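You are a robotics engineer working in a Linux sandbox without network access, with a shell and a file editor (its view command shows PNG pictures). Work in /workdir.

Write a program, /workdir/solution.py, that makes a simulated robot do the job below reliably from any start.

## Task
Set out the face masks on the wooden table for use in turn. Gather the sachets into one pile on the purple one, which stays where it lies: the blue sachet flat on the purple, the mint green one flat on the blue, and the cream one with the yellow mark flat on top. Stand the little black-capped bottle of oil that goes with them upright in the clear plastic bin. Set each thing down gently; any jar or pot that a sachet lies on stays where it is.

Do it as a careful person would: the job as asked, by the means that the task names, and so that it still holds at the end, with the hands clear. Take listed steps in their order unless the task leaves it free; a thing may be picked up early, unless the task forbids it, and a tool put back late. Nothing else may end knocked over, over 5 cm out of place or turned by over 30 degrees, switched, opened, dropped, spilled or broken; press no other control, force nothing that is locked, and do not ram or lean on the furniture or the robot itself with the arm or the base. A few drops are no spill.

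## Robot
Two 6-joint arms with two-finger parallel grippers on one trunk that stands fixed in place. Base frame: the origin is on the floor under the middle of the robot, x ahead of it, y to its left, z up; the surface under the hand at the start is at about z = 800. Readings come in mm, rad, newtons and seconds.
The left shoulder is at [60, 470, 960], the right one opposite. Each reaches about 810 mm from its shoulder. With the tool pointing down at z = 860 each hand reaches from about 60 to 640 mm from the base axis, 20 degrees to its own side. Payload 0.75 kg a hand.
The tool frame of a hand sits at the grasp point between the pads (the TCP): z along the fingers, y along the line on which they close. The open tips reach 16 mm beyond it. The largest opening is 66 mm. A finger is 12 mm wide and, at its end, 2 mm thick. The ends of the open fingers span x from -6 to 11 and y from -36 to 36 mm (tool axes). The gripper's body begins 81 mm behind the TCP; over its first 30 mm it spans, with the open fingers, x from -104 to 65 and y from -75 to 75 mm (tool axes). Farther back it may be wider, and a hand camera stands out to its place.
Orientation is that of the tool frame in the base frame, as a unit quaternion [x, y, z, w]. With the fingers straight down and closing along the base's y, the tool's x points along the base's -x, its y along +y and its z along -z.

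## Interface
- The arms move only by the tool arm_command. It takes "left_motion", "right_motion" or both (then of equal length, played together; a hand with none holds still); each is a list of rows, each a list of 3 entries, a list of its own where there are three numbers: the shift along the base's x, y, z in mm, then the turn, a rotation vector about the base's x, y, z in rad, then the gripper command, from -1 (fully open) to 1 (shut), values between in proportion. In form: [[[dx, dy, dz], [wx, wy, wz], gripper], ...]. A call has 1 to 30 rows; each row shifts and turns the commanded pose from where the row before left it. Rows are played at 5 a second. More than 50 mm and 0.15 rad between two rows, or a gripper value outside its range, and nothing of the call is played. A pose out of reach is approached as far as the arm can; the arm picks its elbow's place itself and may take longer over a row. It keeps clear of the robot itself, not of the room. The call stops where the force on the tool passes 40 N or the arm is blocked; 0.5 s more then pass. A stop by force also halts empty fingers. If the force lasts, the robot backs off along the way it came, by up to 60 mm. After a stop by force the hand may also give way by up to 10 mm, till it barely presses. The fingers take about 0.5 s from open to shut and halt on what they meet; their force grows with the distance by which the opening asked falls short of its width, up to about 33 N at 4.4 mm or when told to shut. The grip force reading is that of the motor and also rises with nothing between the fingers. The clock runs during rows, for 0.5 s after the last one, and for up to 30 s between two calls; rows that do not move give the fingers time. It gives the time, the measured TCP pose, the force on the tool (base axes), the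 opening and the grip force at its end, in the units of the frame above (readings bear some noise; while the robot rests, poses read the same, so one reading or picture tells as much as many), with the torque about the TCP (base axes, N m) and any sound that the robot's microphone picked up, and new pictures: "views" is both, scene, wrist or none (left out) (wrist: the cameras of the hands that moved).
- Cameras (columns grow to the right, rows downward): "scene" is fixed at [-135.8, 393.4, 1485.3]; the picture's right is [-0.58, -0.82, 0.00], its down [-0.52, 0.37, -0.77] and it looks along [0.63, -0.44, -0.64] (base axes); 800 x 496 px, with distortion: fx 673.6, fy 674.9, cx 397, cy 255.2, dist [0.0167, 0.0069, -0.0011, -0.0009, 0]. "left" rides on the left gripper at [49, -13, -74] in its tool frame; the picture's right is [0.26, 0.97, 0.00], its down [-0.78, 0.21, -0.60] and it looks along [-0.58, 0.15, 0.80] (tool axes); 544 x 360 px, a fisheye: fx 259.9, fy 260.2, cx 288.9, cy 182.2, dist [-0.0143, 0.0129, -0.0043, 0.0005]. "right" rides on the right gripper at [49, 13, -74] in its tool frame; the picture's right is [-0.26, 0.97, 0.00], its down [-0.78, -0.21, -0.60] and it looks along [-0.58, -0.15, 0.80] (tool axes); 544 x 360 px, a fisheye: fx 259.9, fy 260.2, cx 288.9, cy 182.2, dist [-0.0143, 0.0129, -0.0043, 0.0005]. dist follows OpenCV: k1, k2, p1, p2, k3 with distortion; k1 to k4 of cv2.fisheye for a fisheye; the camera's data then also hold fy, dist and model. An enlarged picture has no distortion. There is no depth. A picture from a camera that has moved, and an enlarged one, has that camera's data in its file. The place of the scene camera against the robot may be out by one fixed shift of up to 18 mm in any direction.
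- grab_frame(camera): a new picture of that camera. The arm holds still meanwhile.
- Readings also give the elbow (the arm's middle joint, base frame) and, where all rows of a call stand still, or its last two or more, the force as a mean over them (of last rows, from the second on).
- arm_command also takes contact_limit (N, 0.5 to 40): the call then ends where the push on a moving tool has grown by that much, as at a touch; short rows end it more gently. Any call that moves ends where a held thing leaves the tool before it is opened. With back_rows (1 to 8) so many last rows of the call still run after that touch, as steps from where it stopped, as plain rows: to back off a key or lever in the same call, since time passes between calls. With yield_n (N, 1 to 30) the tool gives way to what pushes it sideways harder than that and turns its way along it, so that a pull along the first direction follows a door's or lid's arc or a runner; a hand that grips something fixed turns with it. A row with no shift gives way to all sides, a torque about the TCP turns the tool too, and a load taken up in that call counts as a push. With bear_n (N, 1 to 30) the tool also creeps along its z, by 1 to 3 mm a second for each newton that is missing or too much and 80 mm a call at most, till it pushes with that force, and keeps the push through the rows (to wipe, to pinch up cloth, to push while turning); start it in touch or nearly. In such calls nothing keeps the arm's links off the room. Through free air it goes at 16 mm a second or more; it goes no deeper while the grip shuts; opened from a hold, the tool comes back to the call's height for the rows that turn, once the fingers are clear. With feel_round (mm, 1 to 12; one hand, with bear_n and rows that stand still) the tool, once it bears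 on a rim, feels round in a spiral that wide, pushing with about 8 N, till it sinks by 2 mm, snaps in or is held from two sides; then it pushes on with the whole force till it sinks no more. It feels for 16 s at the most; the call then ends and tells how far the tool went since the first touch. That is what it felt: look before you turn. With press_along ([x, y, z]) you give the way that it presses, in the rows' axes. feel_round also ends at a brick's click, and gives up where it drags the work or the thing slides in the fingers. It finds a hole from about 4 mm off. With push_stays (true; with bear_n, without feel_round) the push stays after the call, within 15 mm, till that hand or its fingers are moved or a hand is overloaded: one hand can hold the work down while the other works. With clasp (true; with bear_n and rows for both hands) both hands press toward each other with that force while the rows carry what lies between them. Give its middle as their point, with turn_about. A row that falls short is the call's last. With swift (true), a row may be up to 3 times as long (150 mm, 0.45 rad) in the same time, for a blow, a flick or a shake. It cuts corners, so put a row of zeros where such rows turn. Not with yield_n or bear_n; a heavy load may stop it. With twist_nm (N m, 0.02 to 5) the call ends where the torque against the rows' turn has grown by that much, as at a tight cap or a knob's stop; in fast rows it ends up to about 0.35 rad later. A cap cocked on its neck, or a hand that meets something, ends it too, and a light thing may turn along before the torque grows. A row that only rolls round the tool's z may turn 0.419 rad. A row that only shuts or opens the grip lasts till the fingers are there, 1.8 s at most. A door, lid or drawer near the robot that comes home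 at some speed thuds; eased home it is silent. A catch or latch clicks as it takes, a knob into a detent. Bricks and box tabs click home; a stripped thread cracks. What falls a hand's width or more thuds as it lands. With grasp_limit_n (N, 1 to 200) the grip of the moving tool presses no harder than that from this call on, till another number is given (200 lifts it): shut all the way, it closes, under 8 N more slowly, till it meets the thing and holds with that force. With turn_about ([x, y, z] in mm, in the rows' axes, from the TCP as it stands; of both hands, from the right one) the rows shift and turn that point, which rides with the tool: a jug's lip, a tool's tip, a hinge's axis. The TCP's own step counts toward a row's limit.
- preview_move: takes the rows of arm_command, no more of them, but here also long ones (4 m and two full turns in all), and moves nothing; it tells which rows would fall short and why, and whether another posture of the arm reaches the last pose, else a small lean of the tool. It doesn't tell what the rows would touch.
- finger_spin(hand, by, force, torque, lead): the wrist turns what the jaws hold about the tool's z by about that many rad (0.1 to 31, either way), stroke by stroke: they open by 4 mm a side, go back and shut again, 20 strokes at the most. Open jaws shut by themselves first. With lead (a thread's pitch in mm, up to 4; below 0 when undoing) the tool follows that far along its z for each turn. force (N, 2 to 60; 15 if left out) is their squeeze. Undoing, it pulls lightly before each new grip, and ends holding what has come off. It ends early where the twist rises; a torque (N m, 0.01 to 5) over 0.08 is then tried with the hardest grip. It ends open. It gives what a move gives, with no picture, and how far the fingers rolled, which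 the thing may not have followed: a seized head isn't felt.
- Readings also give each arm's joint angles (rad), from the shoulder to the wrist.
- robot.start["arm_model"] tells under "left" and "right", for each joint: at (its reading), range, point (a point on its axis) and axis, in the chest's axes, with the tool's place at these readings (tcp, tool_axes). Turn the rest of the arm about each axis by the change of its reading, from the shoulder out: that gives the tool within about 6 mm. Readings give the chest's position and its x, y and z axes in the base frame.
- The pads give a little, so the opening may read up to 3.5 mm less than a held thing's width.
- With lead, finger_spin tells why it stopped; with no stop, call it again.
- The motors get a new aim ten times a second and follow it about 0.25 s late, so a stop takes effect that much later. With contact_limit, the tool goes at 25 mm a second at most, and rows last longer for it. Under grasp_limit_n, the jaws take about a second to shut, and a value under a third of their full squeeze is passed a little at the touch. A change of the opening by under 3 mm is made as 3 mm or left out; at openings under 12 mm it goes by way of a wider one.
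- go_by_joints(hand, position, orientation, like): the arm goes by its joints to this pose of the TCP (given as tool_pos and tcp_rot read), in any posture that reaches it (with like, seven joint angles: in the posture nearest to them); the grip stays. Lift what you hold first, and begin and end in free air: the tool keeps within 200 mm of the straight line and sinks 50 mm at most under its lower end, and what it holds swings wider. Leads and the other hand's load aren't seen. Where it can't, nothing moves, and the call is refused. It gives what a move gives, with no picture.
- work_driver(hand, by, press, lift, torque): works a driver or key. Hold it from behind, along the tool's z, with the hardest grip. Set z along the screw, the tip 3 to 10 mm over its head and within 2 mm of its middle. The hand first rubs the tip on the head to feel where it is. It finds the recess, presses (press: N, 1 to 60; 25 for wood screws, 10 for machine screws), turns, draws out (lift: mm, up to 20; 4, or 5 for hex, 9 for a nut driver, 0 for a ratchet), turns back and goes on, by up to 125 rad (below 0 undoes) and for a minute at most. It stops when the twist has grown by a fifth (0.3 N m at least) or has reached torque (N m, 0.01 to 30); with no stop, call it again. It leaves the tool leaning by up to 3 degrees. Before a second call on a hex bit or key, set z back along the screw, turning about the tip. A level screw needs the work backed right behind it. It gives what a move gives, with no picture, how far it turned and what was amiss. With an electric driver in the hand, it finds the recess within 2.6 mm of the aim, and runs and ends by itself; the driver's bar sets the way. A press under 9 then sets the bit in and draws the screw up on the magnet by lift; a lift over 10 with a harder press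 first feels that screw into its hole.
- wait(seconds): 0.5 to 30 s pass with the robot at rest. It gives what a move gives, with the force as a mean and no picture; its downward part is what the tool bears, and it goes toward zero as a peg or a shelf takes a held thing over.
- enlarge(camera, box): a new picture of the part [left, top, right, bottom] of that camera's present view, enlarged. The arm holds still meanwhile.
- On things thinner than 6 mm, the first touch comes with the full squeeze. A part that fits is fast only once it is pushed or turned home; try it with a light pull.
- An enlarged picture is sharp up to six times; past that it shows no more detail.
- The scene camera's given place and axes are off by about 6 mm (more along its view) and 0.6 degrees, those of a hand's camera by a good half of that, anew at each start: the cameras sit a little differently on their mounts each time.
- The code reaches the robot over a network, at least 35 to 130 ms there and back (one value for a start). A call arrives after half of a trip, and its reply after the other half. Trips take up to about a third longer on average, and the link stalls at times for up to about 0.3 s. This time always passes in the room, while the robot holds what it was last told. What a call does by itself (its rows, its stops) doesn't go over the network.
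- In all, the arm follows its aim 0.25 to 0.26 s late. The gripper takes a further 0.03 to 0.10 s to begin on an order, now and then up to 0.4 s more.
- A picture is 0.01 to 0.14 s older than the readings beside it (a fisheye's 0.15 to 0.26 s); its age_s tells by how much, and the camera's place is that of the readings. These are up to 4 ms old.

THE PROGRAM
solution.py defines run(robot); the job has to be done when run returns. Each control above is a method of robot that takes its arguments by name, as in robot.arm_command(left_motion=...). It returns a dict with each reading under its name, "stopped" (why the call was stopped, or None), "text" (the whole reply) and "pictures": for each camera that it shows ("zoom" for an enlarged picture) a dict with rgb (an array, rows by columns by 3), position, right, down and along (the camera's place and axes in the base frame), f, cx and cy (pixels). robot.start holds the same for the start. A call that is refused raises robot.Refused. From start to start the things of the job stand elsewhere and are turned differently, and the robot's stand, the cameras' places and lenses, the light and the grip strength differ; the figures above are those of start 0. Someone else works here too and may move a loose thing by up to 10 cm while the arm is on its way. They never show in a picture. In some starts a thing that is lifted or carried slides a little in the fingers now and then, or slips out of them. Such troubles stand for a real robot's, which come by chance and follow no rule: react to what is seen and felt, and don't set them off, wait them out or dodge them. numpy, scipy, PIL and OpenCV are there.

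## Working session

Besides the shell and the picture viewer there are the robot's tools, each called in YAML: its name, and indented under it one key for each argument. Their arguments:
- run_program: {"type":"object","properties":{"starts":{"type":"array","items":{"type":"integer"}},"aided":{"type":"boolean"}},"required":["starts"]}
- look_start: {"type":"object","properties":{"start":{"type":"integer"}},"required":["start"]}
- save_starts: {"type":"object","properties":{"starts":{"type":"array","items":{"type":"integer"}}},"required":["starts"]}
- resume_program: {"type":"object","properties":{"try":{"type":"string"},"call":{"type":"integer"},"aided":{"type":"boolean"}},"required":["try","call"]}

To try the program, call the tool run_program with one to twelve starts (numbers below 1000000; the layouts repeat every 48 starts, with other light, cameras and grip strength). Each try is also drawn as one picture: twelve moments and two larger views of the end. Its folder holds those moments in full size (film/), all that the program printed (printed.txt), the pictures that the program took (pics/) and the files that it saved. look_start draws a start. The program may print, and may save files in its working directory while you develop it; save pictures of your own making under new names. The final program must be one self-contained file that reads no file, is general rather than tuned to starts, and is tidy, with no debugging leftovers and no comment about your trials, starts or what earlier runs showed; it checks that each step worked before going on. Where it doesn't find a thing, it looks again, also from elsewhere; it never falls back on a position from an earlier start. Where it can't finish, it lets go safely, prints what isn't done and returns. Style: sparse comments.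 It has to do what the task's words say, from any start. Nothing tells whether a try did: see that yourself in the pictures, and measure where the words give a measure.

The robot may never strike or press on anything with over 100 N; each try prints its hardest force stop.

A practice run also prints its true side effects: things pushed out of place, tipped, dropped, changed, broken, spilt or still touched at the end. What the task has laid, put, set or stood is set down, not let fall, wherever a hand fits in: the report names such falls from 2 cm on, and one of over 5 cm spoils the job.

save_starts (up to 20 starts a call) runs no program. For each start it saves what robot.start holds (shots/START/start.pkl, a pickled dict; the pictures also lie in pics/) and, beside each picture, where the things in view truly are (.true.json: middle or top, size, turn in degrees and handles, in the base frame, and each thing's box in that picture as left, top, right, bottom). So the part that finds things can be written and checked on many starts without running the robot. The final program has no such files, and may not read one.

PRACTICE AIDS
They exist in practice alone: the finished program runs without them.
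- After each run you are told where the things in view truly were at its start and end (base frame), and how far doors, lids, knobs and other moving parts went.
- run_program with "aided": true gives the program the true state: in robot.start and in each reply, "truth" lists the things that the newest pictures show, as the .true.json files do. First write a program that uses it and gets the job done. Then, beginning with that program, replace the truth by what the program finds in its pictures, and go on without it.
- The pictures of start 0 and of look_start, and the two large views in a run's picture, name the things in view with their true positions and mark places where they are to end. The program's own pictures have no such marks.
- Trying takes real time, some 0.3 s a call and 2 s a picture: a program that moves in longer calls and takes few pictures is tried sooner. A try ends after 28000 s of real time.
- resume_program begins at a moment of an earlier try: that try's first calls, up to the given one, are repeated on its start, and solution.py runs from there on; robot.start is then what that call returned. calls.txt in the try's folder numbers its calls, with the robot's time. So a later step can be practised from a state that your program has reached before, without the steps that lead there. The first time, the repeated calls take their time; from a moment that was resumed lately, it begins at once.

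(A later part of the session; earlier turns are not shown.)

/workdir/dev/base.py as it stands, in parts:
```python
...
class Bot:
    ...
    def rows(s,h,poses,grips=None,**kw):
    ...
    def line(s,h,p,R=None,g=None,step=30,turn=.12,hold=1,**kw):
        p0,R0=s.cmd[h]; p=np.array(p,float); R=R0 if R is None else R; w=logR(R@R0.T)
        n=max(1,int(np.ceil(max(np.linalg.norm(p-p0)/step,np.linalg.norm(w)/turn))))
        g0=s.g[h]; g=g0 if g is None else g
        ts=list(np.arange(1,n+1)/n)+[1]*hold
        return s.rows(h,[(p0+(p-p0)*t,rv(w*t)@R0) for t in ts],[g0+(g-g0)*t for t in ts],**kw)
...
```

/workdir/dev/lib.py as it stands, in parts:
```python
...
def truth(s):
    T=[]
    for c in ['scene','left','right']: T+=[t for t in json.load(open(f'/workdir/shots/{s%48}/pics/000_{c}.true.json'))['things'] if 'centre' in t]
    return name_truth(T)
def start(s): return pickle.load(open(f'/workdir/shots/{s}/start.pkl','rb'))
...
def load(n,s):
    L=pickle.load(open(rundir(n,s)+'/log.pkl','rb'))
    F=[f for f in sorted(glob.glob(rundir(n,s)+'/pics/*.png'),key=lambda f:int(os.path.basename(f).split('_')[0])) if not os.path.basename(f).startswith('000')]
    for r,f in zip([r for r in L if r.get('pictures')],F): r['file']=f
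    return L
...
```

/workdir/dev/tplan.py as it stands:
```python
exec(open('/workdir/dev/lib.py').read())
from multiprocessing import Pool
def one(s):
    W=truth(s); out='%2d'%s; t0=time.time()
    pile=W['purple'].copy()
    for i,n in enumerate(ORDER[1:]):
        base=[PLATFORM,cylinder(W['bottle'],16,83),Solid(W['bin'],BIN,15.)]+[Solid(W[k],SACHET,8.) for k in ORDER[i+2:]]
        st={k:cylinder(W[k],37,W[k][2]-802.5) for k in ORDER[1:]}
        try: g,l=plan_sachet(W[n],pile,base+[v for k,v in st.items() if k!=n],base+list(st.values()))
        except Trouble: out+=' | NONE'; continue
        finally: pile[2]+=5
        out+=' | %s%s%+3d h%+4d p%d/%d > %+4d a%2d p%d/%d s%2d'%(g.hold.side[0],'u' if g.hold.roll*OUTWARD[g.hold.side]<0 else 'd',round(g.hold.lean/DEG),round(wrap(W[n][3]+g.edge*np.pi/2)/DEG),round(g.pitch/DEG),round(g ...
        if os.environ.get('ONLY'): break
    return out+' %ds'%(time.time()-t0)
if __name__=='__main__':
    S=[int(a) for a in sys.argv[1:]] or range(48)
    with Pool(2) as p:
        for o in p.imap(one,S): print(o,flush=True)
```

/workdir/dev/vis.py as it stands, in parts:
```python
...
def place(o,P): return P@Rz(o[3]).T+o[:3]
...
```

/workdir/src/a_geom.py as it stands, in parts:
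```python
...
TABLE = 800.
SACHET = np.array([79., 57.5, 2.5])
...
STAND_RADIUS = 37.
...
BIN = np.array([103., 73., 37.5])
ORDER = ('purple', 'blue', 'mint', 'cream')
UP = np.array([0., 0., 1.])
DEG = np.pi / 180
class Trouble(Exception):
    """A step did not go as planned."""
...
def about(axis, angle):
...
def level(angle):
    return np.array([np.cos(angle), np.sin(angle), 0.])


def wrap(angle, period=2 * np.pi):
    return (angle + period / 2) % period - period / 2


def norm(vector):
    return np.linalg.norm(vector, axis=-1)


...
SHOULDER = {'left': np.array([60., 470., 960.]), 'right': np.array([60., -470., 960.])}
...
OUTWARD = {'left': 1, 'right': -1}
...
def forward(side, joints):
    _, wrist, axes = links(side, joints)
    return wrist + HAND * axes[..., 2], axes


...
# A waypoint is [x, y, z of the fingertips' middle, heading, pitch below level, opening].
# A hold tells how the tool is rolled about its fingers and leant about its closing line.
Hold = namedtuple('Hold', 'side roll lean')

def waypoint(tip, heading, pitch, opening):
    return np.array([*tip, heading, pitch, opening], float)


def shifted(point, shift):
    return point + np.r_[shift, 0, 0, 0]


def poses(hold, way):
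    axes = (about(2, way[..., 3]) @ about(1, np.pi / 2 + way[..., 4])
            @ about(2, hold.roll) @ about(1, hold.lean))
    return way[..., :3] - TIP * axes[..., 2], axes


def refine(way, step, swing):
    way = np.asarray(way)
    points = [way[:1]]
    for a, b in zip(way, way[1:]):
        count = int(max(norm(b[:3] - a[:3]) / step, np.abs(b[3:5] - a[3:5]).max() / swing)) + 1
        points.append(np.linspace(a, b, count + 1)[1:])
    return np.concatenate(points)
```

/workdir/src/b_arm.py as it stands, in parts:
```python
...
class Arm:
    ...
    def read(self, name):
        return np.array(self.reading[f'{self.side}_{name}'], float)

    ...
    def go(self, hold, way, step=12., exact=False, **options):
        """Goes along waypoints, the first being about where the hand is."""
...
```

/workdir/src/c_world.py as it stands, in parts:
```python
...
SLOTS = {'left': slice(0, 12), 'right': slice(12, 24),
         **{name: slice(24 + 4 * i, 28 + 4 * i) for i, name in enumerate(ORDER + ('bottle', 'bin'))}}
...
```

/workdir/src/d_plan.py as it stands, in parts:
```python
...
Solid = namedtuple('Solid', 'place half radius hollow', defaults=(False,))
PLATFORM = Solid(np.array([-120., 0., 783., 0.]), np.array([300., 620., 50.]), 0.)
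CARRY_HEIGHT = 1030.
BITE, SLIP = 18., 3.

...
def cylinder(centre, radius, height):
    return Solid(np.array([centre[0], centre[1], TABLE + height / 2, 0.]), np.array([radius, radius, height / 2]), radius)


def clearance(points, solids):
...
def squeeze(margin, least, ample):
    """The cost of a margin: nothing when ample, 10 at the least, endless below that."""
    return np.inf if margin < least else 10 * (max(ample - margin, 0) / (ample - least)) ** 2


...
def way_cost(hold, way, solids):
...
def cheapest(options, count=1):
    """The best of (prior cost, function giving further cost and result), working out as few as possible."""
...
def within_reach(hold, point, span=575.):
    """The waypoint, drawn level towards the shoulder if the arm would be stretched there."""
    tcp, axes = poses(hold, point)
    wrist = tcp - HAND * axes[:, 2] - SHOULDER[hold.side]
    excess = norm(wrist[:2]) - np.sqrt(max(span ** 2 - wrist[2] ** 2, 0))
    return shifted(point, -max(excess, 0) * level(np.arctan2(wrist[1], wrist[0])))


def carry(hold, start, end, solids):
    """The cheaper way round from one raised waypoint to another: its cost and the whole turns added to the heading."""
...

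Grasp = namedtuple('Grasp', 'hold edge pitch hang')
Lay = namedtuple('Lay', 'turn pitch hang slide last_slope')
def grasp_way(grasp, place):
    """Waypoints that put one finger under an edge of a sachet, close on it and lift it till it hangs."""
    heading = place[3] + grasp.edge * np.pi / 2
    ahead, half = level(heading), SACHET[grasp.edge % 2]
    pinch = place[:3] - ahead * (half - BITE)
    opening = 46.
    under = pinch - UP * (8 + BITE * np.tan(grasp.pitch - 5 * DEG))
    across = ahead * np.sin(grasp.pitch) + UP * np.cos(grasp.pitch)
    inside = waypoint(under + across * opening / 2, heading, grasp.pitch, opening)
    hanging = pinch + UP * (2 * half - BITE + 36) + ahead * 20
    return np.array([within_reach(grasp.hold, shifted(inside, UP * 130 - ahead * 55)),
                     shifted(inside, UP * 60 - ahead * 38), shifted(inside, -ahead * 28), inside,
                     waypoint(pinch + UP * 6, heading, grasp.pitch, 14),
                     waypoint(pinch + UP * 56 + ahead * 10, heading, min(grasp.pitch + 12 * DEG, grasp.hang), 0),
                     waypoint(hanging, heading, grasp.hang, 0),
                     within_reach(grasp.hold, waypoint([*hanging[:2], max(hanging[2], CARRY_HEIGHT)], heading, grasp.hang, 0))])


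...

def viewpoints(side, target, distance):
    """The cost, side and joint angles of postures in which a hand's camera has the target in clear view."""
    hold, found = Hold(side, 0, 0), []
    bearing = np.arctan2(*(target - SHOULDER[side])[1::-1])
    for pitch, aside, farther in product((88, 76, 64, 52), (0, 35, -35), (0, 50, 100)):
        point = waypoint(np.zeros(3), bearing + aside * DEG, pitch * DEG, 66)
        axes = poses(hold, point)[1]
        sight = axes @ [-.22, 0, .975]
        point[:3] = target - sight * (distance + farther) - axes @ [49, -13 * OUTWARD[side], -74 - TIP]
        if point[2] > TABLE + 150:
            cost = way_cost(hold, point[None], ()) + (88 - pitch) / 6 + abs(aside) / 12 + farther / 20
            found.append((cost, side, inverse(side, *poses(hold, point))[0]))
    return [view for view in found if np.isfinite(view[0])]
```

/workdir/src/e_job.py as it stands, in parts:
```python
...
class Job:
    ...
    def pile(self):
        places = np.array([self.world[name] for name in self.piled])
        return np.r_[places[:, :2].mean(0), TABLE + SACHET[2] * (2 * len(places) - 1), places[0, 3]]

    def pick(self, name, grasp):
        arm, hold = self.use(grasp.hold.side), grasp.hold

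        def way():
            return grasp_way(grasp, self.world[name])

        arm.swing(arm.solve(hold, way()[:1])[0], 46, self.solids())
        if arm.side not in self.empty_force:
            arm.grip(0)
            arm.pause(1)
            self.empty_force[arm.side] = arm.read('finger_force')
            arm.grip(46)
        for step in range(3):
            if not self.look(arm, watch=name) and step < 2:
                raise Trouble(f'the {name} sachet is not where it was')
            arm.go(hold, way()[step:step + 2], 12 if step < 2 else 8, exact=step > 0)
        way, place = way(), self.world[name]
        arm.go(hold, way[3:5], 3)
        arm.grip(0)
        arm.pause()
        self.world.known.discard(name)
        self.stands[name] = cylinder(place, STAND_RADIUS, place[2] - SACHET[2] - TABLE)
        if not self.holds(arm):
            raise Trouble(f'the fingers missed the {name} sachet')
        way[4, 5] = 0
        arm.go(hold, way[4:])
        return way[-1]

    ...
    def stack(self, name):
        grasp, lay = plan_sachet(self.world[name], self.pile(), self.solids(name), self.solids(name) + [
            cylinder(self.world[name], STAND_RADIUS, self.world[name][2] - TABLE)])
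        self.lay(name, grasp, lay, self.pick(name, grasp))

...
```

View /workdir/view/a.png

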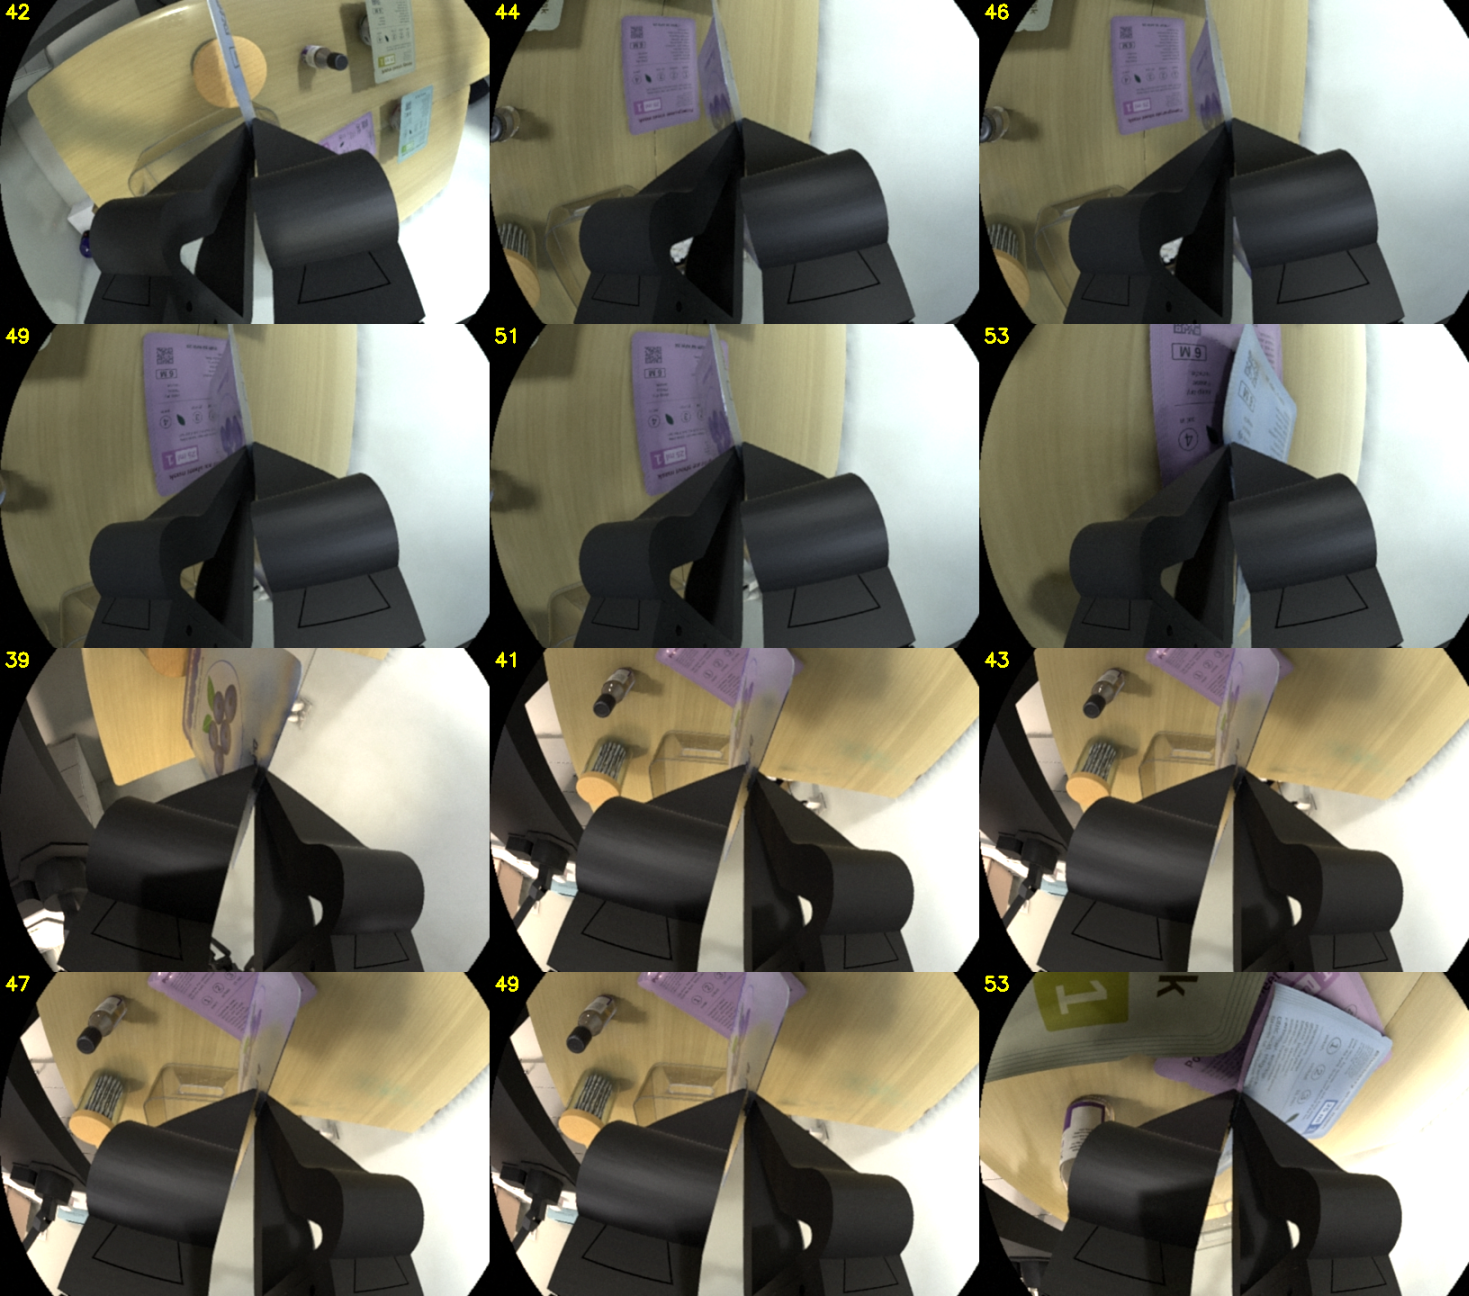

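```bash
cd /workdir; cat > dev/rel.py <<'EOF'
exec(open('/workdir/dev/lib.py').read())
for n in map(int,sys.argv[1:]):
  for d in sorted(glob.glob('/workdir/runs/%03d_start*'%n)):
    s=int(d.split('start')[-1]); L=load(n,s); mean=None; holding=False; T=None; out=[]
    for i,r in enumerate(L):
        if r['call']=='mark' and r['tag']=='look': mean=r['mean']; slack=r['slack']; known=r['known']
        if r['call']=='mark' and r['tag']=='pick': name=r['name']; g=r['grasp']; holding=False; side=None
        if r.get('truth'): T=r['truth']
        if r['call']=='arm_command' and mean is not None:
            sd=[k for k in SHOULDER if k+'_motion' in r['kw']][0]; rows=r['kw'][sd+'_motion']
            if rows[-1][2]==1: last=r
            elif len(rows)<4 and abs(rows[-1][2]-(1-14/33))<1e-6 and abs(last[sd+'_width'])<3 and r['n']-last['n']<4:
                p,R=forward(sd,np.delete(np.array(last[sd+'_joint angles']),2)+mean[SLOTS[sd]][:6]); tip=p+slack[:3]+15*R[:,2]
                y=R[:,1]*np.sign(R[2,1]); H=about(2,np.arctan2(y[1],y[0])); 
                def desc(T):
                    W=[t for t in T if 'corners' in t and norm(np.array(t['centre'])-tip)<120]
                    if not W: return '-'
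                    t=max(W,key=lambda t:t['centre'][2]); C=(np.array(t['corners'])-tip)@H; C=C[np.argsort(C[:,0])]
                    far=C[2:].mean(0); near=C[:2].mean(0); e=C[3]-C[2]
                    return 'far(%3d,%3d) near(%3d,%3d,z%3d) tw%3d'%(far[0],far[1],near[0],near[1],near[2]+tip[2]-800,np.degrees(np.arctan(-e[0]/e[1])))
                nxt=[q['truth'] for q in L[i:] if q.get('truth')]
                print(n,s,name[:2],'p%d'%round(np.degrees(np.arccos(abs(R[2,1])))),'z%d'%(tip[2]-800),desc(T),'->',desc(nxt[0]) if nxt else '')
EOF
python dev/rel.py 14 15
```

```text
14 1 bl p47 z34 far( 98, -5) near( -8,  5,z 36) tw -6 -> far( 98, -5) near( -8,  5,z 36) tw -6
14 1 mi p57 z37 far( 95, -5) near(-11,  3,z 39) tw -4 -> far( 95, -5) near(-11,  3,z 39) tw -4
14 1 cr p56 z44 far(104,-11) near( -3,  0,z 41) tw -5 -> far(104,-11) near( -3,  0,z 41) tw -5
14 21 bl p67 z43 far(139,-41) near(-10,  4,z  8) tw-16 -> far(139,-41) near(-10,  4,z  8) tw-16
14 21 mi p67 z39 far(109, -5) near(  0,-10,z 30) tw  2 -> far(109, -5) near(  0,-10,z 30) tw  2
14 21 cr p57 z40 far( 88, 50) near( -1,  0,z 50) tw 29 -> far( 88, 50) near( -1,  0,z 50) tw 29
14 29 bl p37 z40 far( 96,  0) near(-11,  3,z 34) tw -1 -> far( 96,  0) near(-11,  3,z 34) tw -1
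14 29 mi p57 z19 far(118,-38) near( 11,-10,z  7) tw-14 -> far(118,-38) near( 11,-10,z  7) tw-14
15 21 bl p67 z43 far(149,-29) near( -3,  0,z  7) tw-11 -> far(149,-29) near( -3,  0,z  7) tw-11
15 21 mi p67 z36 far(111,-31) near(  5,  5,z 13) tw-18 -> far(111,-31) near(  5,  5,z 13) tw-18
15 21 cr p57 z45 far(106,-39) near(  2, -3,z 36) tw-19 -> far(106,-39) near(  2, -3,z 36) tw-19
15 29 bl p38 z32 far(102,-15) near( -5, -5,z 33) tw -4 -> far(102,-15) near( -5, -5,z 33) tw -4
15 29 mi p57 z39 far(108,  0) near(  0, -5,z 32) tw  2 -> far(108,  0) near(  0, -5,z 32) tw  2
15 29 cr p47 z43 far( 96,-29) near( -6, -4,z 44) tw-14 -> far( 96,-29) near( -6, -4,z 44) tw-14
15 3 bl p38 z32 far( 91, 16) near(-23,-89,z 16) tw 42 -> far( 91, 16) near(-23,-89,z 16) tw 42
15 3 mi p57 z39 far(103,-14) near( -5, -6,z 34) tw -3 -> far(103,-14) near( -5, -6,z 34) tw -3
15 3 cr p57 z43 far(103,-17) near( -5, -8,z 37) tw -4 -> far(103,-17) near( -5, -8,z 37) tw -4
15 4 bl p57 z43 far(154, 21) near(  1, -8,z  8) tw 10 -> far(154, 21) near(  1, -8,z  8) tw 10
15 4 mi p57 z39 far(102, -7) near( -3, -2,z 44) tw -2 -> far(102, -7) near( -3, -2,z 44) tw -2
15 4 cr p57 z43 far(111,-12) near(  2, -9,z 38) tw -1 -> far(111,-12) near(  2, -9,z 38) tw -1
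```

```bash
cd /workdir; python - <<'EOF'
p='dev/rel.py'; s=open(p).read()
s=s.replace("if q.get('truth')]","if q.get('truth') and q['call']=='grab_frame']")
s=s.replace("tip=p+slack[:3]+15*R[:,2]","tip=p+slack[:3]+15*R[:,2]-(mean[SLOTS['purple']]-truth(s)['purple'])[:3]")
s=s.replace("t=max(W,key=lambda t:t['centre'][2])","t=max(W,key=lambda t:t['centre'][2]+t['top_z'])")
open(p,'w').write(s)
EOF
python dev/rel.py 14 15
```

```text
14 1 bl p47 z34 far( 99, -9) near( -7,  1,z 36) tw -6 -> far(102, -9) near( -9,  0,z  8) tw -5
14 1 mi p57 z37 far(100, -7) near( -6,  1,z 39) tw -4 -> far(104, -7) near( -8,  0,z 12) tw -3
14 1 cr p56 z44 far(108,-12) near(  0, -1,z 41) tw -5 -> far(107,-13) near( -5, -1,z 15) tw -6
14 21 bl p67 z43 far(141,-44) near( -8,  0,z  8) tw-16 -> far(141,-44) near( -8,  0,z  8) tw-16
14 21 mi p67 z39 far(111, -2) near(  0, -7,z 30) tw  2 -> far(111, -3) near( -1, -8,z 12) tw  3
14 21 cr p57 z40 far( 89, 52) near( -1,  1,z 50) tw 29 -> far( 90, 53) near( -8, -2,z 15) tw 29
14 29 bl p37 z40 far( 97, -2) near(-10,  0,z 34) tw -1 -> far(100, -2) near(-12,  4,z  8) tw -3
14 29 mi p57 z18 far(119,-37) near( 11, -9,z  7) tw-14 -> far(119,-37) near( 11, -9,z  7) tw-14
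15 21 bl p67 z43 far(151,-34) near( -1, -3,z  7) tw-11 -> far(151,-34) near( -1, -3,z  7) tw-11
15 21 mi p67 z36 far(113,-29) near(  7,  7,z 13) tw-18 -> far(113,-29) near(  7,  7,z 12) tw-18
15 21 cr p57 z45 far(106,-36) near(  3,  0,z 36) tw-19 -> far(106,-36) near(  0,  0,z 14) tw-19
15 29 bl p38 z32 far(103,-17) near( -4, -8,z 33) tw -4 -> far(103,-17) near( -8, -7,z  7) tw -5
15 29 mi p57 z38 far(109,  1) near(  0, -4,z 32) tw  2 -> far(111,  1) near( -1, -5,z 12) tw  3
15 29 cr p47 z42 far( 96,-28) near( -7, -3,z 44) tw-14 -> far( 98,-29) near(-11, -3,z 15) tw-13
15 3 bl p38 z32 far( 98, 12) near(-16,-93,z 16) tw 42 -> far( 94, 13) near(-16,-96,z  5) tw 44
15 3 mi p57 z39 far(110,-14) near(  0, -6,z 34) tw -3 -> far(110,-14) near( -2, -5,z 12) tw -4
15 3 cr p57 z43 far(109,-15) near(  0, -7,z 37) tw -4 -> far(107,-14) near( -4, -6,z 15) tw -4
15 4 bl p57 z43 far(157, 25) near(  4, -4,z  8) tw 10 -> far(157, 25) near(  4, -4,z  8) tw 10
15 4 mi p57 z38 far( 99, -4) near( -6,  0,z 44) tw -2 -> far(100, -4) near(-12, -1,z 11) tw -1
15 4 cr p57 z43 far(110, -8) near(  1, -6,z 38) tw -1 -> far(110, -9) near( -2, -6,z 16) tw -1
```

```bash
cd /workdir; cp -r src dev/src_015; python - <<'EOF'
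p='src/d_plan.py'; s=open(p).read()
a=s.index("Grasp = namedtuple("); b=s.index("def viewpoints(")
new='''Grasp = namedtuple('Grasp', 'hold angle pitch hang')
Lay = namedtuple('Lay', 'turn pitch hang slide')
SHEET = np.stack(np.meshgrid(np.linspace(-79, 79, 14), np.linspace(-57.5, 57.5, 11), 0.), -1).reshape(-1, 3)


def spans(angle):
    """On a line through a sachet's middle, how far the rim and the pinch lie behind, and the foremost point ahead."""
    shares = np.abs(level(angle)[:2]) + 1e-9
    rim = min(*SACHET[:2] / shares, 95)
    return rim, max(rim - BITE, STAND_RADIUS + 2.5), (SACHET[:2] - 4) @ shares + 4


def carry_height(grasp):
    return TABLE + 125 + sum(spans(grasp.angle)[1:])


def grasp_way(grasp, place):
    """Waypoints that put one finger under a sachet's rim, raise the rim, close on it and lift till the sachet hangs."""
    heading, (rim, back, front) = place[3] + grasp.angle, spans(grasp.angle)
    ahead = level(heading)
    across = ahead * np.sin(grasp.pitch) + UP * np.cos(grasp.pitch)
    pinch = place[:3] - ahead * back

    def lower_tip(forward, rise, opening):
        return waypoint(pinch + ahead * forward + UP * rise + across * opening / 2, heading, grasp.pitch, opening)

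    inside = lower_tip(0, -8 - (rim - back) * np.tan(grasp.pitch - 5 * DEG) - .15 * (rim - SACHET[1]), 46)
    hanging = waypoint(pinch + UP * (back + front + 36) + ahead * 20, heading, grasp.hang, 0)
    return np.array([within_reach(grasp.hold, shifted(inside, UP * 130 - ahead * 55)),
                     shifted(inside, UP * 60 - ahead * 38), shifted(inside, -ahead * (rim - back + 12)), inside,
                     lower_tip(-1.5, 2, 26), lower_tip(1, .22 * (back + STAND_RADIUS), 14),
                     waypoint(pinch + UP * .7 * (back + STAND_RADIUS) + ahead * 14, heading, grasp.pitch + 16 * DEG, 0),
                     hanging, within_reach(grasp.hold, shifted(hanging, UP * max(carry_height(grasp) - hanging[2], 0)))])


def droop(pitch):
    return np.interp(pitch / DEG, (30, 40, 70, 85), (56, 63, 86, 90)) * DEG


def lay_way(grasp, lay, pile):
    """Waypoints that land the hanging sachet's far edge on the pile and swing it down flat, and its slope at each."""
    heading, (_, back, front) = pile[3] + lay.turn, spans(grasp.angle)
    ahead, steepest = level(heading), droop(lay.hang)
    far, free = pile[:3] + ahead * front + UP * 7, back + front + SLIP

    def at(slope, short, length=free):
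        pitch = np.interp(slope, (30 * DEG, steepest), (lay.pitch, lay.hang))
        return waypoint(far - ahead * (short + length * np.cos(slope)) + UP * length * np.sin(slope), heading, pitch, 0)

    slopes = np.r_[np.linspace(steepest, 30 * DEG, 4), np.linspace(30 * DEG, np.arcsin(25 / free), 4)[1:]]
    shorts = lay.slide * np.array([1, 1, 1, 1, .3, 0, 0]) + np.array([1, 1, 1, 1, 2, 3, 4]) * lay.pitch * 1.5
    near = within_reach(grasp.hold, at(steepest, shorts[0], free + 55), 590)
    high = within_reach(grasp.hold, shifted(near, UP * (carry_height(grasp) - near[2])))
    return np.array([high, near, *map(at, slopes, shorts)]), np.r_[steepest, steepest, slopes]


def release_way(last):
    ahead, pitch = level(last[3]), last[4]
    opened = np.r_[last[:3] + 7 * (ahead * np.sin(pitch) + UP * np.cos(pitch)), last[3:5], 14]
    drawn = shifted(opened, -ahead * 28)
    return np.array([last, opened, drawn, shifted(drawn, UP * 70 - ahead * 10), shifted(drawn, UP * 170 - ahead * 20)])


def sheet_points(grasp, way, slopes):
    grid = SHEET @ about(2, grasp.angle) + [spans(grasp.angle)[1], 0, 0]
    rows = refine(np.c_[way[:, :4], slopes], 15, .15)
    return grid @ np.swapaxes(about(2, rows[:, 3]) @ about(1, rows[:, 4]), 1, 2) + rows[:, None, :3]


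def lay_options(grasp, pile, solids):
    def work_out(lay):
        way, slopes = lay_way(grasp, lay, pile)
        cost = way_cost(grasp.hold, way[2:3], solids)
        if np.isfinite(cost):
            cost = way_cost(grasp.hold, way[-1:], solids)
        if np.isfinite(cost):
            cost = way_cost(grasp.hold, np.r_[way, release_way(way[-1])[1:]], solids)
        if np.isfinite(cost):
            cost += squeeze(clearance(sheet_points(grasp, way, slopes), solids), -6, 16)
        return cost, lay

    options = []
    pitches = (38, 70, 0), (38, 40, 2), (47, 70, .5), (47, 48, 2), (57, 75, 2), (57, 57, 3), (67, 80, 5), (78, 85, 10)
    for step, (pitch, hang, strain), slide in product(range(36), pitches, SLIDES):
        lay = Lay(step * 10 * DEG, pitch * DEG, hang * DEG, slide)
        askew = abs(wrap(lay.turn - grasp.angle, np.pi)) / DEG
        options.append((.2 * min(askew, 50) + strain + slide / 3, lambda lay=lay: work_out(lay)))
    return options


SLIDES = (0, 20, 45)


def plan_sachet(place, pile, around_place, around_pile):
    def grasps(hold, angle):
        def work_out(grasp):
            return way_cost(hold, grasp_way(grasp, place), around_place), grasp

        return [(abs(pitch - 20) / 4 + (70 - hang) / 12,
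                 lambda grasp=Grasp(hold, angle + half * np.pi, pitch * DEG, hang * DEG): work_out(grasp))
                for half, pitch, hang in product((0, 1), (16, 20, 24, 29), (70, 48))]

    def work_out(hold, angle):
        best = np.inf, None
        takes = cheapest(grasps(hold, angle), 4)
        lays = cheapest(lay_options(takes[0][1], pile, around_pile), 3) if takes else []
        for (take_cost, grasp), (lay_cost, lay) in product(takes, lays):
            if take_cost + lay_cost < best[0]:
                cost = carry(hold, grasp_way(grasp, place)[-1], lay_way(grasp, lay, pile)[0][0], around_pile)[0]
                best = min(best, (take_cost + lay_cost + cost, (grasp, lay)), key=lambda item: item[0])
        return best

    angles = {90: 0, 72: 3, 108: 3, 0: 4, 18: 6, 162: 6, 36: 6, 144: 6, 55: 6, 125: 6}
    options = [(prior + (camera < 0), lambda hold=Hold(side, -camera * OUTWARD[side] * np.pi / 2), angle=angle * DEG:
                work_out(hold, angle)) for side, camera, (angle, prior) in product(SHOULDER, (1, -1), angles.items())]
    found = cheapest(options)
    if not found:
        raise Trouble('there is no way to take the sachet to the pile')
    plan_sachet.cost = found[0][0]
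    return found[0][1]


'''
s=s[:a]+new+s[b:]
s=s.replace("CARRY_HEIGHT = 1030.\nBITE, SLIP = 18., 3.","BITE, SLIP = 22., 3.").replace("Hold(side, 0, 0)","Hold(side, 0)")
open(p,'w').write(s)
p='src/a_geom.py'; s=open(p).read()
s=s.replace("# A hold tells how the tool is rolled about its fingers and leant about its closing line.\nHold = namedtuple('Hold', 'side roll lean')","# A hold tells which hand is meant and how it is rolled about its fingers.\nHold = namedtuple('Hold', 'side roll')")
s=s.replace('''    axes = (about(2, way[..., 3]) @ about(1, np.pi / 2 + way[..., 4])
            @ about(2, hold.roll) @ about(1, hold.lean))''','''    axes = about(2, way[..., 3]) @ about(1, np.pi / 2 + way[..., 4]) @ about(2, hold.roll)''')
open(p,'w').write(s)
p='src/e_job.py'; s=open(p).read()
s=s.replace("Hold(side, 0, 0)","Hold(side, 0)").replace("grasp.edge * np.pi / 2","grasp.angle")
s=s.replace("arm.go(hold, way[3:5], 3)","arm.go(hold, way[3:6], 4)").replace("way[4, 5] = 0\n        arm.go(hold, way[4:])","way[5, 5] = 0\n        arm.go(hold, way[5:])")
s=s.replace("places[:, :2].mean(0)","places[0, :2]")
open(p,'w').write(s)
p='dev/tplan.py'; s=open(p).read()
a=s.index("        out+=' | %s%s"); b=s.index("        if os.environ")
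s=s[:a]+"""        out+=' |%3d %s%s f%3d h%+4d p%d/%d >%+4d a%2d p%d/%d s%2d'%(plan_sachet.cost,g.hold.side[0],'u' if g.hold.roll*OUTWARD[g.hold.side]<0 else 'd',round(g.angle/DEG)%180,round(wrap(W[n][3]+g.angle)/DEG),round(g.pitch/DEG),round(g.hang/DEG),round(wrap(pile[3]+l.turn)/DEG),round(abs(wrap(l.turn-g.angle,np.pi))/DEG),round(l.pitch/DEG),round(l.hang/DEG),l.slide)
"""+s[b:]
open(p,'w').write(s)
EOF
export OMP_NUM_THREADS=1 OPENBLAS_NUM_THREADS=1; time python dev/tplan.py
```

```text
 0 | NONE |  9 lu f 90 h -90 p20/70 > -84 a 0 p47/70 s 0 |  3 lu f 90 h -90 p20/70 > -84 a 0 p47/70 s 0 6s
 1 | 38 ru f108 h+108 p20/70 > +42 a12 p47/48 s45 | 13 lu f 90 h -90 p20/70 > -18 a30 p57/57 s 0 | 10 lu f 90 h -90 p20/70 > -18 a30 p57/57 s 0 7s
 2 | 47 ru f 90 h +90 p20/70 > +51 a40 p38/40 s45 |  6 lu f108 h -72 p20/70 > -69 a 2 p47/48 s 0 |  5 lu f108 h -72 p20/70 > -69 a 2 p47/48 s 0 4s
 3 | 27 ld f162 h -18 p20/48 > -22 a78 p57/57 s 0 |  6 lu f 90 h -90 p20/70 >  -2 a10 p57/57 s 0 |  5 lu f 90 h -90 p20/70 >  -2 a10 p57/57 s 0 4s
 4 | 28 ld f144 h -36 p20/48 >  +1 a14 p47/48 s 0 | 20 lu f108 h -72 p20/48 > -69 a48 p47/48 s 0 |  5 lu f 90 h -90 p20/70 > -49 a10 p47/48 s 0 4s
 5 | 15 ru f 90 h +90 p20/70 > +36 a40 p47/48 s 0 |  7 lu f 90 h -90 p20/70 > -14 a10 p57/57 s 0 |  6 lu f 90 h -90 p20/70 > -14 a10 p57/57 s 0 5s
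 6 | 27 ld f  0 h  +0 p20/48 >  +3 a10 p57/57 s 0 | 11 lu f 90 h -90 p20/70 > -77 a20 p47/70 s 0 |  4 lu f 90 h -90 p20/70 > -97 a 0 p57/57 s 0 7s
 7 | 23 rd f  0 h  +0 p20/70 > -20 a70 p57/57 s 0 | 11 lu f 90 h -90 p20/70 > -20 a20 p57/57 s 0 |  9 lu f 90 h -90 p20/70 > -30 a30 p57/57 s 0 9s
 8 | 22 ld f  0 h  +0 p20/48 > -44 a30 p57/57 s 0 |  8 lu f 90 h -90 p20/70 >  -4 a20 p57/57 s 0 |  7 lu f 90 h -90 p20/70 >  -4 a20 p57/57 s 0 5s
 9 | NONE |  7 lu f 90 h -90 p20/70 > -72 a10 p57/57 s 0 |  2 lu f 90 h -90 p20/70 > -62 a 0 p38/40 s 0 4s
10 | 21 lu f108 h -72 p16/70 > -10 a68 p57/57 s 0 | 12 lu f144 h -36 p20/70 > -70 a16 p47/48 s 0 | 12 lu f 90 h -90 p20/70 > -70 a70 p38/40 s 0 5s
11 | 33 ld f  0 h  +0 p20/48 >  -9 a30 p57/57 s20 | 14 lu f108 h -72 p20/48 > -59 a 8 p47/48 s 0 |  4 lu f 90 h -90 p20/70 > -59 a10 p38/40 s 0 4s
12 | 32 ru f 90 h +90 p20/70 > +54 a60 p47/48 s 0 | 22 lu f 90 h -90 p20/48 > -76 a70 p57/57 s 0 |  4 lu f 90 h -90 p20/70 >  -6 a 0 p57/57 s 0 3s
13 | 30 ru f 90 h +90 p20/70 > +42 a70 p47/48 s20 |  8 lu f 90 h -90 p20/70 > -48 a20 p57/57 s 0 |  8 lu f 72 h-108 p20/70 > -58 a12 p47/48 s 0 5s
14 | 31 ld f162 h -18 p20/48 > -10 a68 p57/57 s 0 | 12 lu f 90 h -90 p20/70 > -70 a80 p38/40 s 0 | 11 lu f 72 h-108 p20/70 > -10 a22 p57/57 s 0 4s
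15 | 19 ru f 90 h +90 p29/70 > +81 a30 p38/40 s 0 |  2 lu f 90 h -90 p20/70 > -69 a 0 p47/48 s 0 |  2 lu f 90 h -90 p20/70 > -69 a 0 p47/48 s 0 1s
16 | 34 ld f162 h -18 p20/48 > -66 a 2 p57/57 s45 | 11 lu f144 h -36 p20/70 > -76 a 6 p38/40 s 0 | 12 lu f 90 h -90 p20/70 > -76 a60 p47/48 s 0 4s
17 | 26 ru f 90 h +90 p20/70 > +40 a50 p47/48 s20 |  6 lu f 90 h -90 p20/70 > -10 a 0 p57/57 s 0 |  5 lu f 90 h -90 p20/70 > -10 a 0 p57/57 s 0 3s
18 | 18 ld f162 h -18 p20/48 > -17 a 2 p47/48 s 0 |  7 lu f108 h -72 p20/70 > -57 a12 p38/40 s 0 |  7 lu f108 h -72 p20/70 > -57 a12 p38/40 s 0 4s
19 | 13 rd f  0 h  +0 p20/70 >  +6 a30 p38/40 s 0 | 14 lu f 90 h -90 p20/70 > -34 a20 p47/48 s20 | 14 lu f 90 h -90 p20/70 > -34 a20 p47/48 s20 4s
20 | 16 ru f 90 h +90 p20/70 > +27 a60 p47/48 s 0 |  8 lu f 90 h -90 p20/70 > -33 a 0 p57/57 s 0 |  4 lu f 90 h -90 p20/70 > -23 a10 p47/48 s 0 4s
21 | NONE | 10 lu f125 h -55 p20/70 > -78 a 5 p47/48 s 0 |  8 lu f 90 h -90 p20/70 > -98 a20 p57/57 s 0 4s
22 | 28 rd f  0 h  +0 p20/70 > +22 a10 p38/40 s20 | 11 lu f 90 h -90 p20/70 > -48 a10 p57/57 s 0 | 10 lu f 90 h -90 p20/70 > -18 a40 p47/48 s 0 4s
23 | 22 rd f  0 h  +0 p20/70 > +22 a20 p38/40 s 0 |  8 lu f 90 h -90 p20/70 > -48 a 0 p47/48 s 0 |  8 lu f 90 h -90 p20/70 > -48 a 0 p47/48 s 0 4s
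24 | 14 ru f 90 h +90 p24/70 > +62 a 0 p38/40 s20 | 13 lu f 90 h -90 p20/70 > -48 a70 p57/57 s 0 | 13 lu f 90 h -90 p20/70 > -48 a70 p57/57 s 0 4s
25 | 26 ru f 90 h +90 p20/70 > +19 a20 p47/48 s20 | 14 lu f 90 h -90 p20/70 > -71 a70 p38/40 s 0 |  8 lu f 90 h -90 p20/70 > -21 a20 p47/48 s 0 5s
26 | 17 ld f144 h -36 p20/70 >  -6 a 4 p47/48 s 0 |  3 lu f 90 h -90 p20/70 > -56 a 0 p57/57 s 0 |  2 lu f 90 h -90 p20/70 > -56 a 0 p38/40 s 0 2s
27 | 41 ld f162 h -18 p20/48 >  +4 a88 p38/40 s20 | 19 lu f 90 h -90 p20/70 > -16 a40 p47/48 s20 | 18 lu f 90 h -90 p20/70 > -16 a40 p47/48 s20 5s
28 | 11 rd f  0 h  +0 p20/70 >  -6 a10 p38/40 s 0 | NONE | 30 ru f125 h+125 p24/48 > +14 a85 p47/48 s20 4s
29 | 35 ru f 90 h +90 p20/70 > +24 a20 p38/40 s45 | 20 lu f144 h -36 p20/70 > -66 a16 p38/40 s 0 | 12 lu f 90 h -90 p20/70 > -66 a70 p38/40 s 0 4s
30 | 14 ru f 90 h +90 p20/70 > +26 a50 p57/57 s 0 | 10 lu f 90 h -90 p20/70 > -64 a40 p47/48 s 0 | 10 lu f 90 h -90 p20/70 > -64 a40 p47/48 s 0 4s
31 | 12 ru f 90 h +90 p20/70 > +21 a20 p47/48 s 0 | 19 lu f 90 h -90 p20/70 > -29 a70 p47/48 s20 | 19 lu f 90 h -90 p20/70 > -29 a70 p47/48 s20 4s
32 | 27 ld f  0 h  +0 p20/48 > -19 a60 p47/48 s 0 | 12 lu f 90 h -90 p20/70 > -59 a70 p38/40 s 0 | 12 lu f 72 h-108 p20/70 > -19 a12 p47/48 s 0 5s
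33 | 44 ru f 90 h +90 p20/70 > +34 a90 p38/40 s45 | 19 lu f 90 h -90 p20/48 > -36 a20 p47/48 s 0 | 15 lu f 90 h -90 p20/70 > -36 a20 p47/48 s 0 5s
34 | NONE | 15 lu f108 h -72 p20/48 > -73 a38 p47/48 s 0 |  2 lu f 90 h -90 p20/70 > -53 a 0 p47/48 s 0 3s
35 | 16 rd f 18 h +18 p20/70 > +15 a 2 p47/48 s 0 |  7 lu f 90 h -90 p20/70 > -85 a10 p57/57 s 0 | 10 lu f 90 h -90 p20/70 > -95 a 0 p47/48 s 0 4s
36 | 17 ld f  0 h  +0 p20/70 >  +2 a20 p57/57 s 0 | 11 lu f 90 h -90 p20/70 > -98 a10 p57/75 s 0 |  9 lu f 90 h -90 p20/70 > -98 a10 p47/70 s 0 8s
37 | 26 ru f 90 h +90 p20/70 > +24 a10 p38/40 s45 | 13 lu f 90 h -90 p20/70 > -56 a70 p38/40 s 0 | 12 lu f 90 h -90 p20/70 > -26 a40 p47/48 s 0 5s
38 | 37 ld f144 h -36 p20/48 > -12 a14 p57/57 s45 |  4 lu f 90 h -90 p20/70 > -62 a10 p47/48 s 0 |  3 lu f 90 h -90 p20/70 > -52 a 0 p47/48 s 0 2s
39 | 29 ru f 90 h +90 p20/70 > +37 a90 p47/48 s20 |  5 lu f 90 h -90 p20/70 > -53 a 0 p57/57 s 0 |  4 lu f 90 h -90 p20/70 > -53 a 0 p57/57 s 0 3s
40 |  6 ru f 90 h +90 p20/70 > +80 a 0 p38/40 s 0 | 40 lu f 90 h -90 p20/48 > -40 a60 p38/40 s45 | 31 ru f125 h+125 p24/48 > +20 a85 p47/48 s20 3s
41 | 10 ru f 90 h +90 p20/70 > +38 a 0 p47/48 s 0 | 24 lu f 90 h -90 p20/48 > -52 a90 p47/48 s20 | 20 lu f 90 h -90 p20/70 > -52 a90 p47/48 s20 4s
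42 | 14 ld f  0 h  +0 p20/48 >  +3 a 0 p38/40 s 0 |  4 lu f 90 h -90 p20/70 > -77 a10 p38/40 s 0 |  4 lu f 90 h -90 p20/70 > -77 a10 p38/40 s 0 2s
43 | 26 ld f  0 h  +0 p20/48 >  +0 a80 p47/48 s 0 | 23 lu f108 h -72 p20/48 > -60 a88 p47/48 s 0 |  6 lu f 72 h-108 p20/70 > -10 a 2 p47/48 s 0 4s
44 | NONE | 21 lu f108 h -72 p20/48 > -56 a78 p38/40 s 0 |  7 lu f 90 h -90 p20/70 >  -6 a10 p47/48 s 0 4s
45 | 25 ru f 90 h +90 p20/70 > +25 a 0 p38/40 s45 | 17 lu f 90 h -90 p20/70 > -35 a60 p57/57 s 0 | 10 lu f 72 h-108 p20/70 > -15 a22 p47/48 s 0 4s
46 | 31 ld f  0 h  +0 p20/48 >  +0 a90 p57/57 s 0 |  5 lu f 90 h -90 p20/70 >  +0 a 0 p57/57 s 0 |  3 lu f 90 h -90 p20/70 >  +0 a 0 p57/57 s 0 3s
47 | 14 ld f  0 h  +0 p20/70 > +26 a 0 p67/80 s 0 |  2 lu f 90 h -90 p20/70 > -64 a 0 p57/75 s 0 |  0 lu f 90 h -90 p20/70 > -64 a 0 p38/70 s 0 3s
real	1m55.845s
user	3m46.096s
sys	0m0.137s
```

```bash
cd /workdir; cat > dev/tp2.py <<'EOF'
exec(open('/workdir/dev/lib.py').read())
print([j['range'] for j in start(0)['arm_model']['left']['joints']] if 'joints' in start(0)['arm_model']['left'] else start(0)['arm_model']['left'])
for s in map(int,sys.argv[1:]):
    W=truth(s); n='blue'; pile=W['purple']
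    base=[PLATFORM,cylinder(W['bottle'],16,83),Solid(W['bin'],BIN,15.)]+[Solid(W[k],SACHET,8.) for k in ORDER[2:]]
    st={k:cylinder(W[k],37,W[k][2]-802.5) for k in ORDER[1:]}
    A=base+[v for k,v in st.items() if k!=n]; B=base+list(st.values())
    for cam in (1,-1):
        hold=Hold('left',-cam*np.pi/2); out='%d %s '%(s,'ud'[cam<0])
        for ang in (90,108,125,144,162,0,18):
            t=cheapest([(abs(p-20)/4+(70-h)/12,lambda g=Grasp(hold,ang*DEG+k*np.pi,p*DEG,h*DEG):(way_cost(hold,grasp_way(g,W[n]),A),g)) for k,p,h in product((0,1),(16,20,24,29),(70,48))])
            l=cheapest(lay_options(Grasp(hold,ang*DEG,.3,1),pile,B))
            out+='| f%d: %s / %s '%(ang,'%d'%t[0][0] if t else '-','%d h%d p%d s%d'%(l[0][0],wrap(pile[3]+l[0][1].turn)/DEG,l[0][1].pitch/DEG+.5,l[0][1].slide) if l else '-')
        print(out)
EOF
export OMP_NUM_THREADS=1 OPENBLAS_NUM_THREADS=1; python dev/tp2.py 0 9 21 34 44 2 33
```

```text
{'at': [0.86324, 0.05533, 0.0, 1.33081, 0.00035, 1.76592, 0.86097], 'range': [[-3.05433, 3.05433], [-1.81514, 1.22173], [0.0, 0.0], [0.03491, 3.10669], [-3.05433, 3.05433], [-1.8326, 2.19911], [-3.05433, 3.05433]], 'point': [[60.0, 470.0, -48.1], [60.0, 470.0, 0.0], [60.0, 470.0, 0.0], [109.4, 412.2, 296.2], [237.2, 262.8, 333.0], [301.1, 188.1, 351.3], [300.3, 188.9, 246.6]], 'axis': [[0.0, 0.0, -1.0], [0.76, 0.6499, 0.0], [0.0, 0.0, 0.0], [0.76, 0.6499, 0.0], [-0.6389, 0.7471, -0.1836], [0.76, 0.6499, -0.0004], [0.0071, -0.0077, 0.9999]], 'slides': [False, False, False, False, False, False, False], 'tcp': [299.7, 189.6, 151.6], 'tool_axes': [[-1.0, 0.0015, 0.0063], [0.0016, 1.0, 0.0077], [-0.0063, 0.0077, -1.0]]}
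0 u | f90: - / - | f108: - / - | f125: - / - | f144: - / - | f162: - / - | f0: - / - | f18: - / - 
0 d | f90: - / 33 h36 p78 s0 | f108: - / 38 h36 p67 s0 | f125: - / 48 h36 p67 s20 | f144: 1 / - | f162: 2 / - | f0: - / 46 h36 p78 s45 | f18: - / - 
9 u | f90: - / 12 h-72 p57 s0 | f108: - / 17 h-11 p57 s0 | f125: - / - | f144: - / - | f162: - / - | f0: - / - | f18: - / - 
9 d | f90: - / 12 h-72 p57 s0 | f108: - / 16 h-11 p57 s0 | f125: - / 15 h-11 p57 s0 | f144: 1 / - | f162: 4 / - | f0: - / - | f18: - / - 
21 u | f90: - / 41 h-57 p67 s45 | f108: - / - | f125: - / - | f144: - / - | f162: - / - | f0: - / - | f18: - / - 
21 d | f90: - / 41 h-57 p67 s45 | f108: - / - | f125: - / - | f144: 1 / - | f162: 1 / - | f0: - / - | f18: - / - 
34 u | f90: - / 7 h-52 p57 s0 | f108: - / 14 h-52 p57 s0 | f125: - / 23 h-52 p57 s0 | f144: - / - | f162: - / - | f0: - / - | f18: - / - 
34 d | f90: - / 7 h-52 p57 s0 | f108: - / 15 h-52 p57 s0 | f125: - / 24 h-52 p57 s0 | f144: 1 / - | f162: 1 / - | f0: 3 / - | f18: - / - 
44 u | f90: - / 27 h-6 p57 s45 | f108: - / 40 h-36 p57 s45 | f125: - / - | f144: - / - | f162: - / - | f0: - / 37 h-26 p57 s45 | f18: - / - 
44 d | f90: - / 27 h-6 p57 s45 | f108: - / 40 h-36 p57 s45 | f125: - / - | f144: 1 / - | f162: 8 / - | f0: - / 38 h-26 p57 s45 | f18: - / - 
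2 u | f90: - / 47 h11 p67 s45 | f108: - / - | f125: - / - | f144: - / - | f162: - / - | f0: - / - | f18: - / - 
2 d | f90: - / 28 h11 p57 s0 | f108: - / 29 h11 p57 s0 | f125: - / 31 h11 p57 s0 | f144: 1 / - | f162: 2 / - | f0: - / - | f18: - / - 
33 u | f90: - / 37 h-36 p57 s45 | f108: - / - | f125: - / - | f144: - / - | f162: - / - | f0: - / - | f18: - / - 
33 d | f90: - / 22 h3 p38 s20 | f108: - / 31 h3 p38 s45 | f125: - / 31 h3 p38 s45 | f144: 10 / 34 h3 p38 s45 | f162: - / 28 h3 p38 s45 | f0: - / 25 h3 p38 s20 | f18: - / 34 h3 p38 s45 
```

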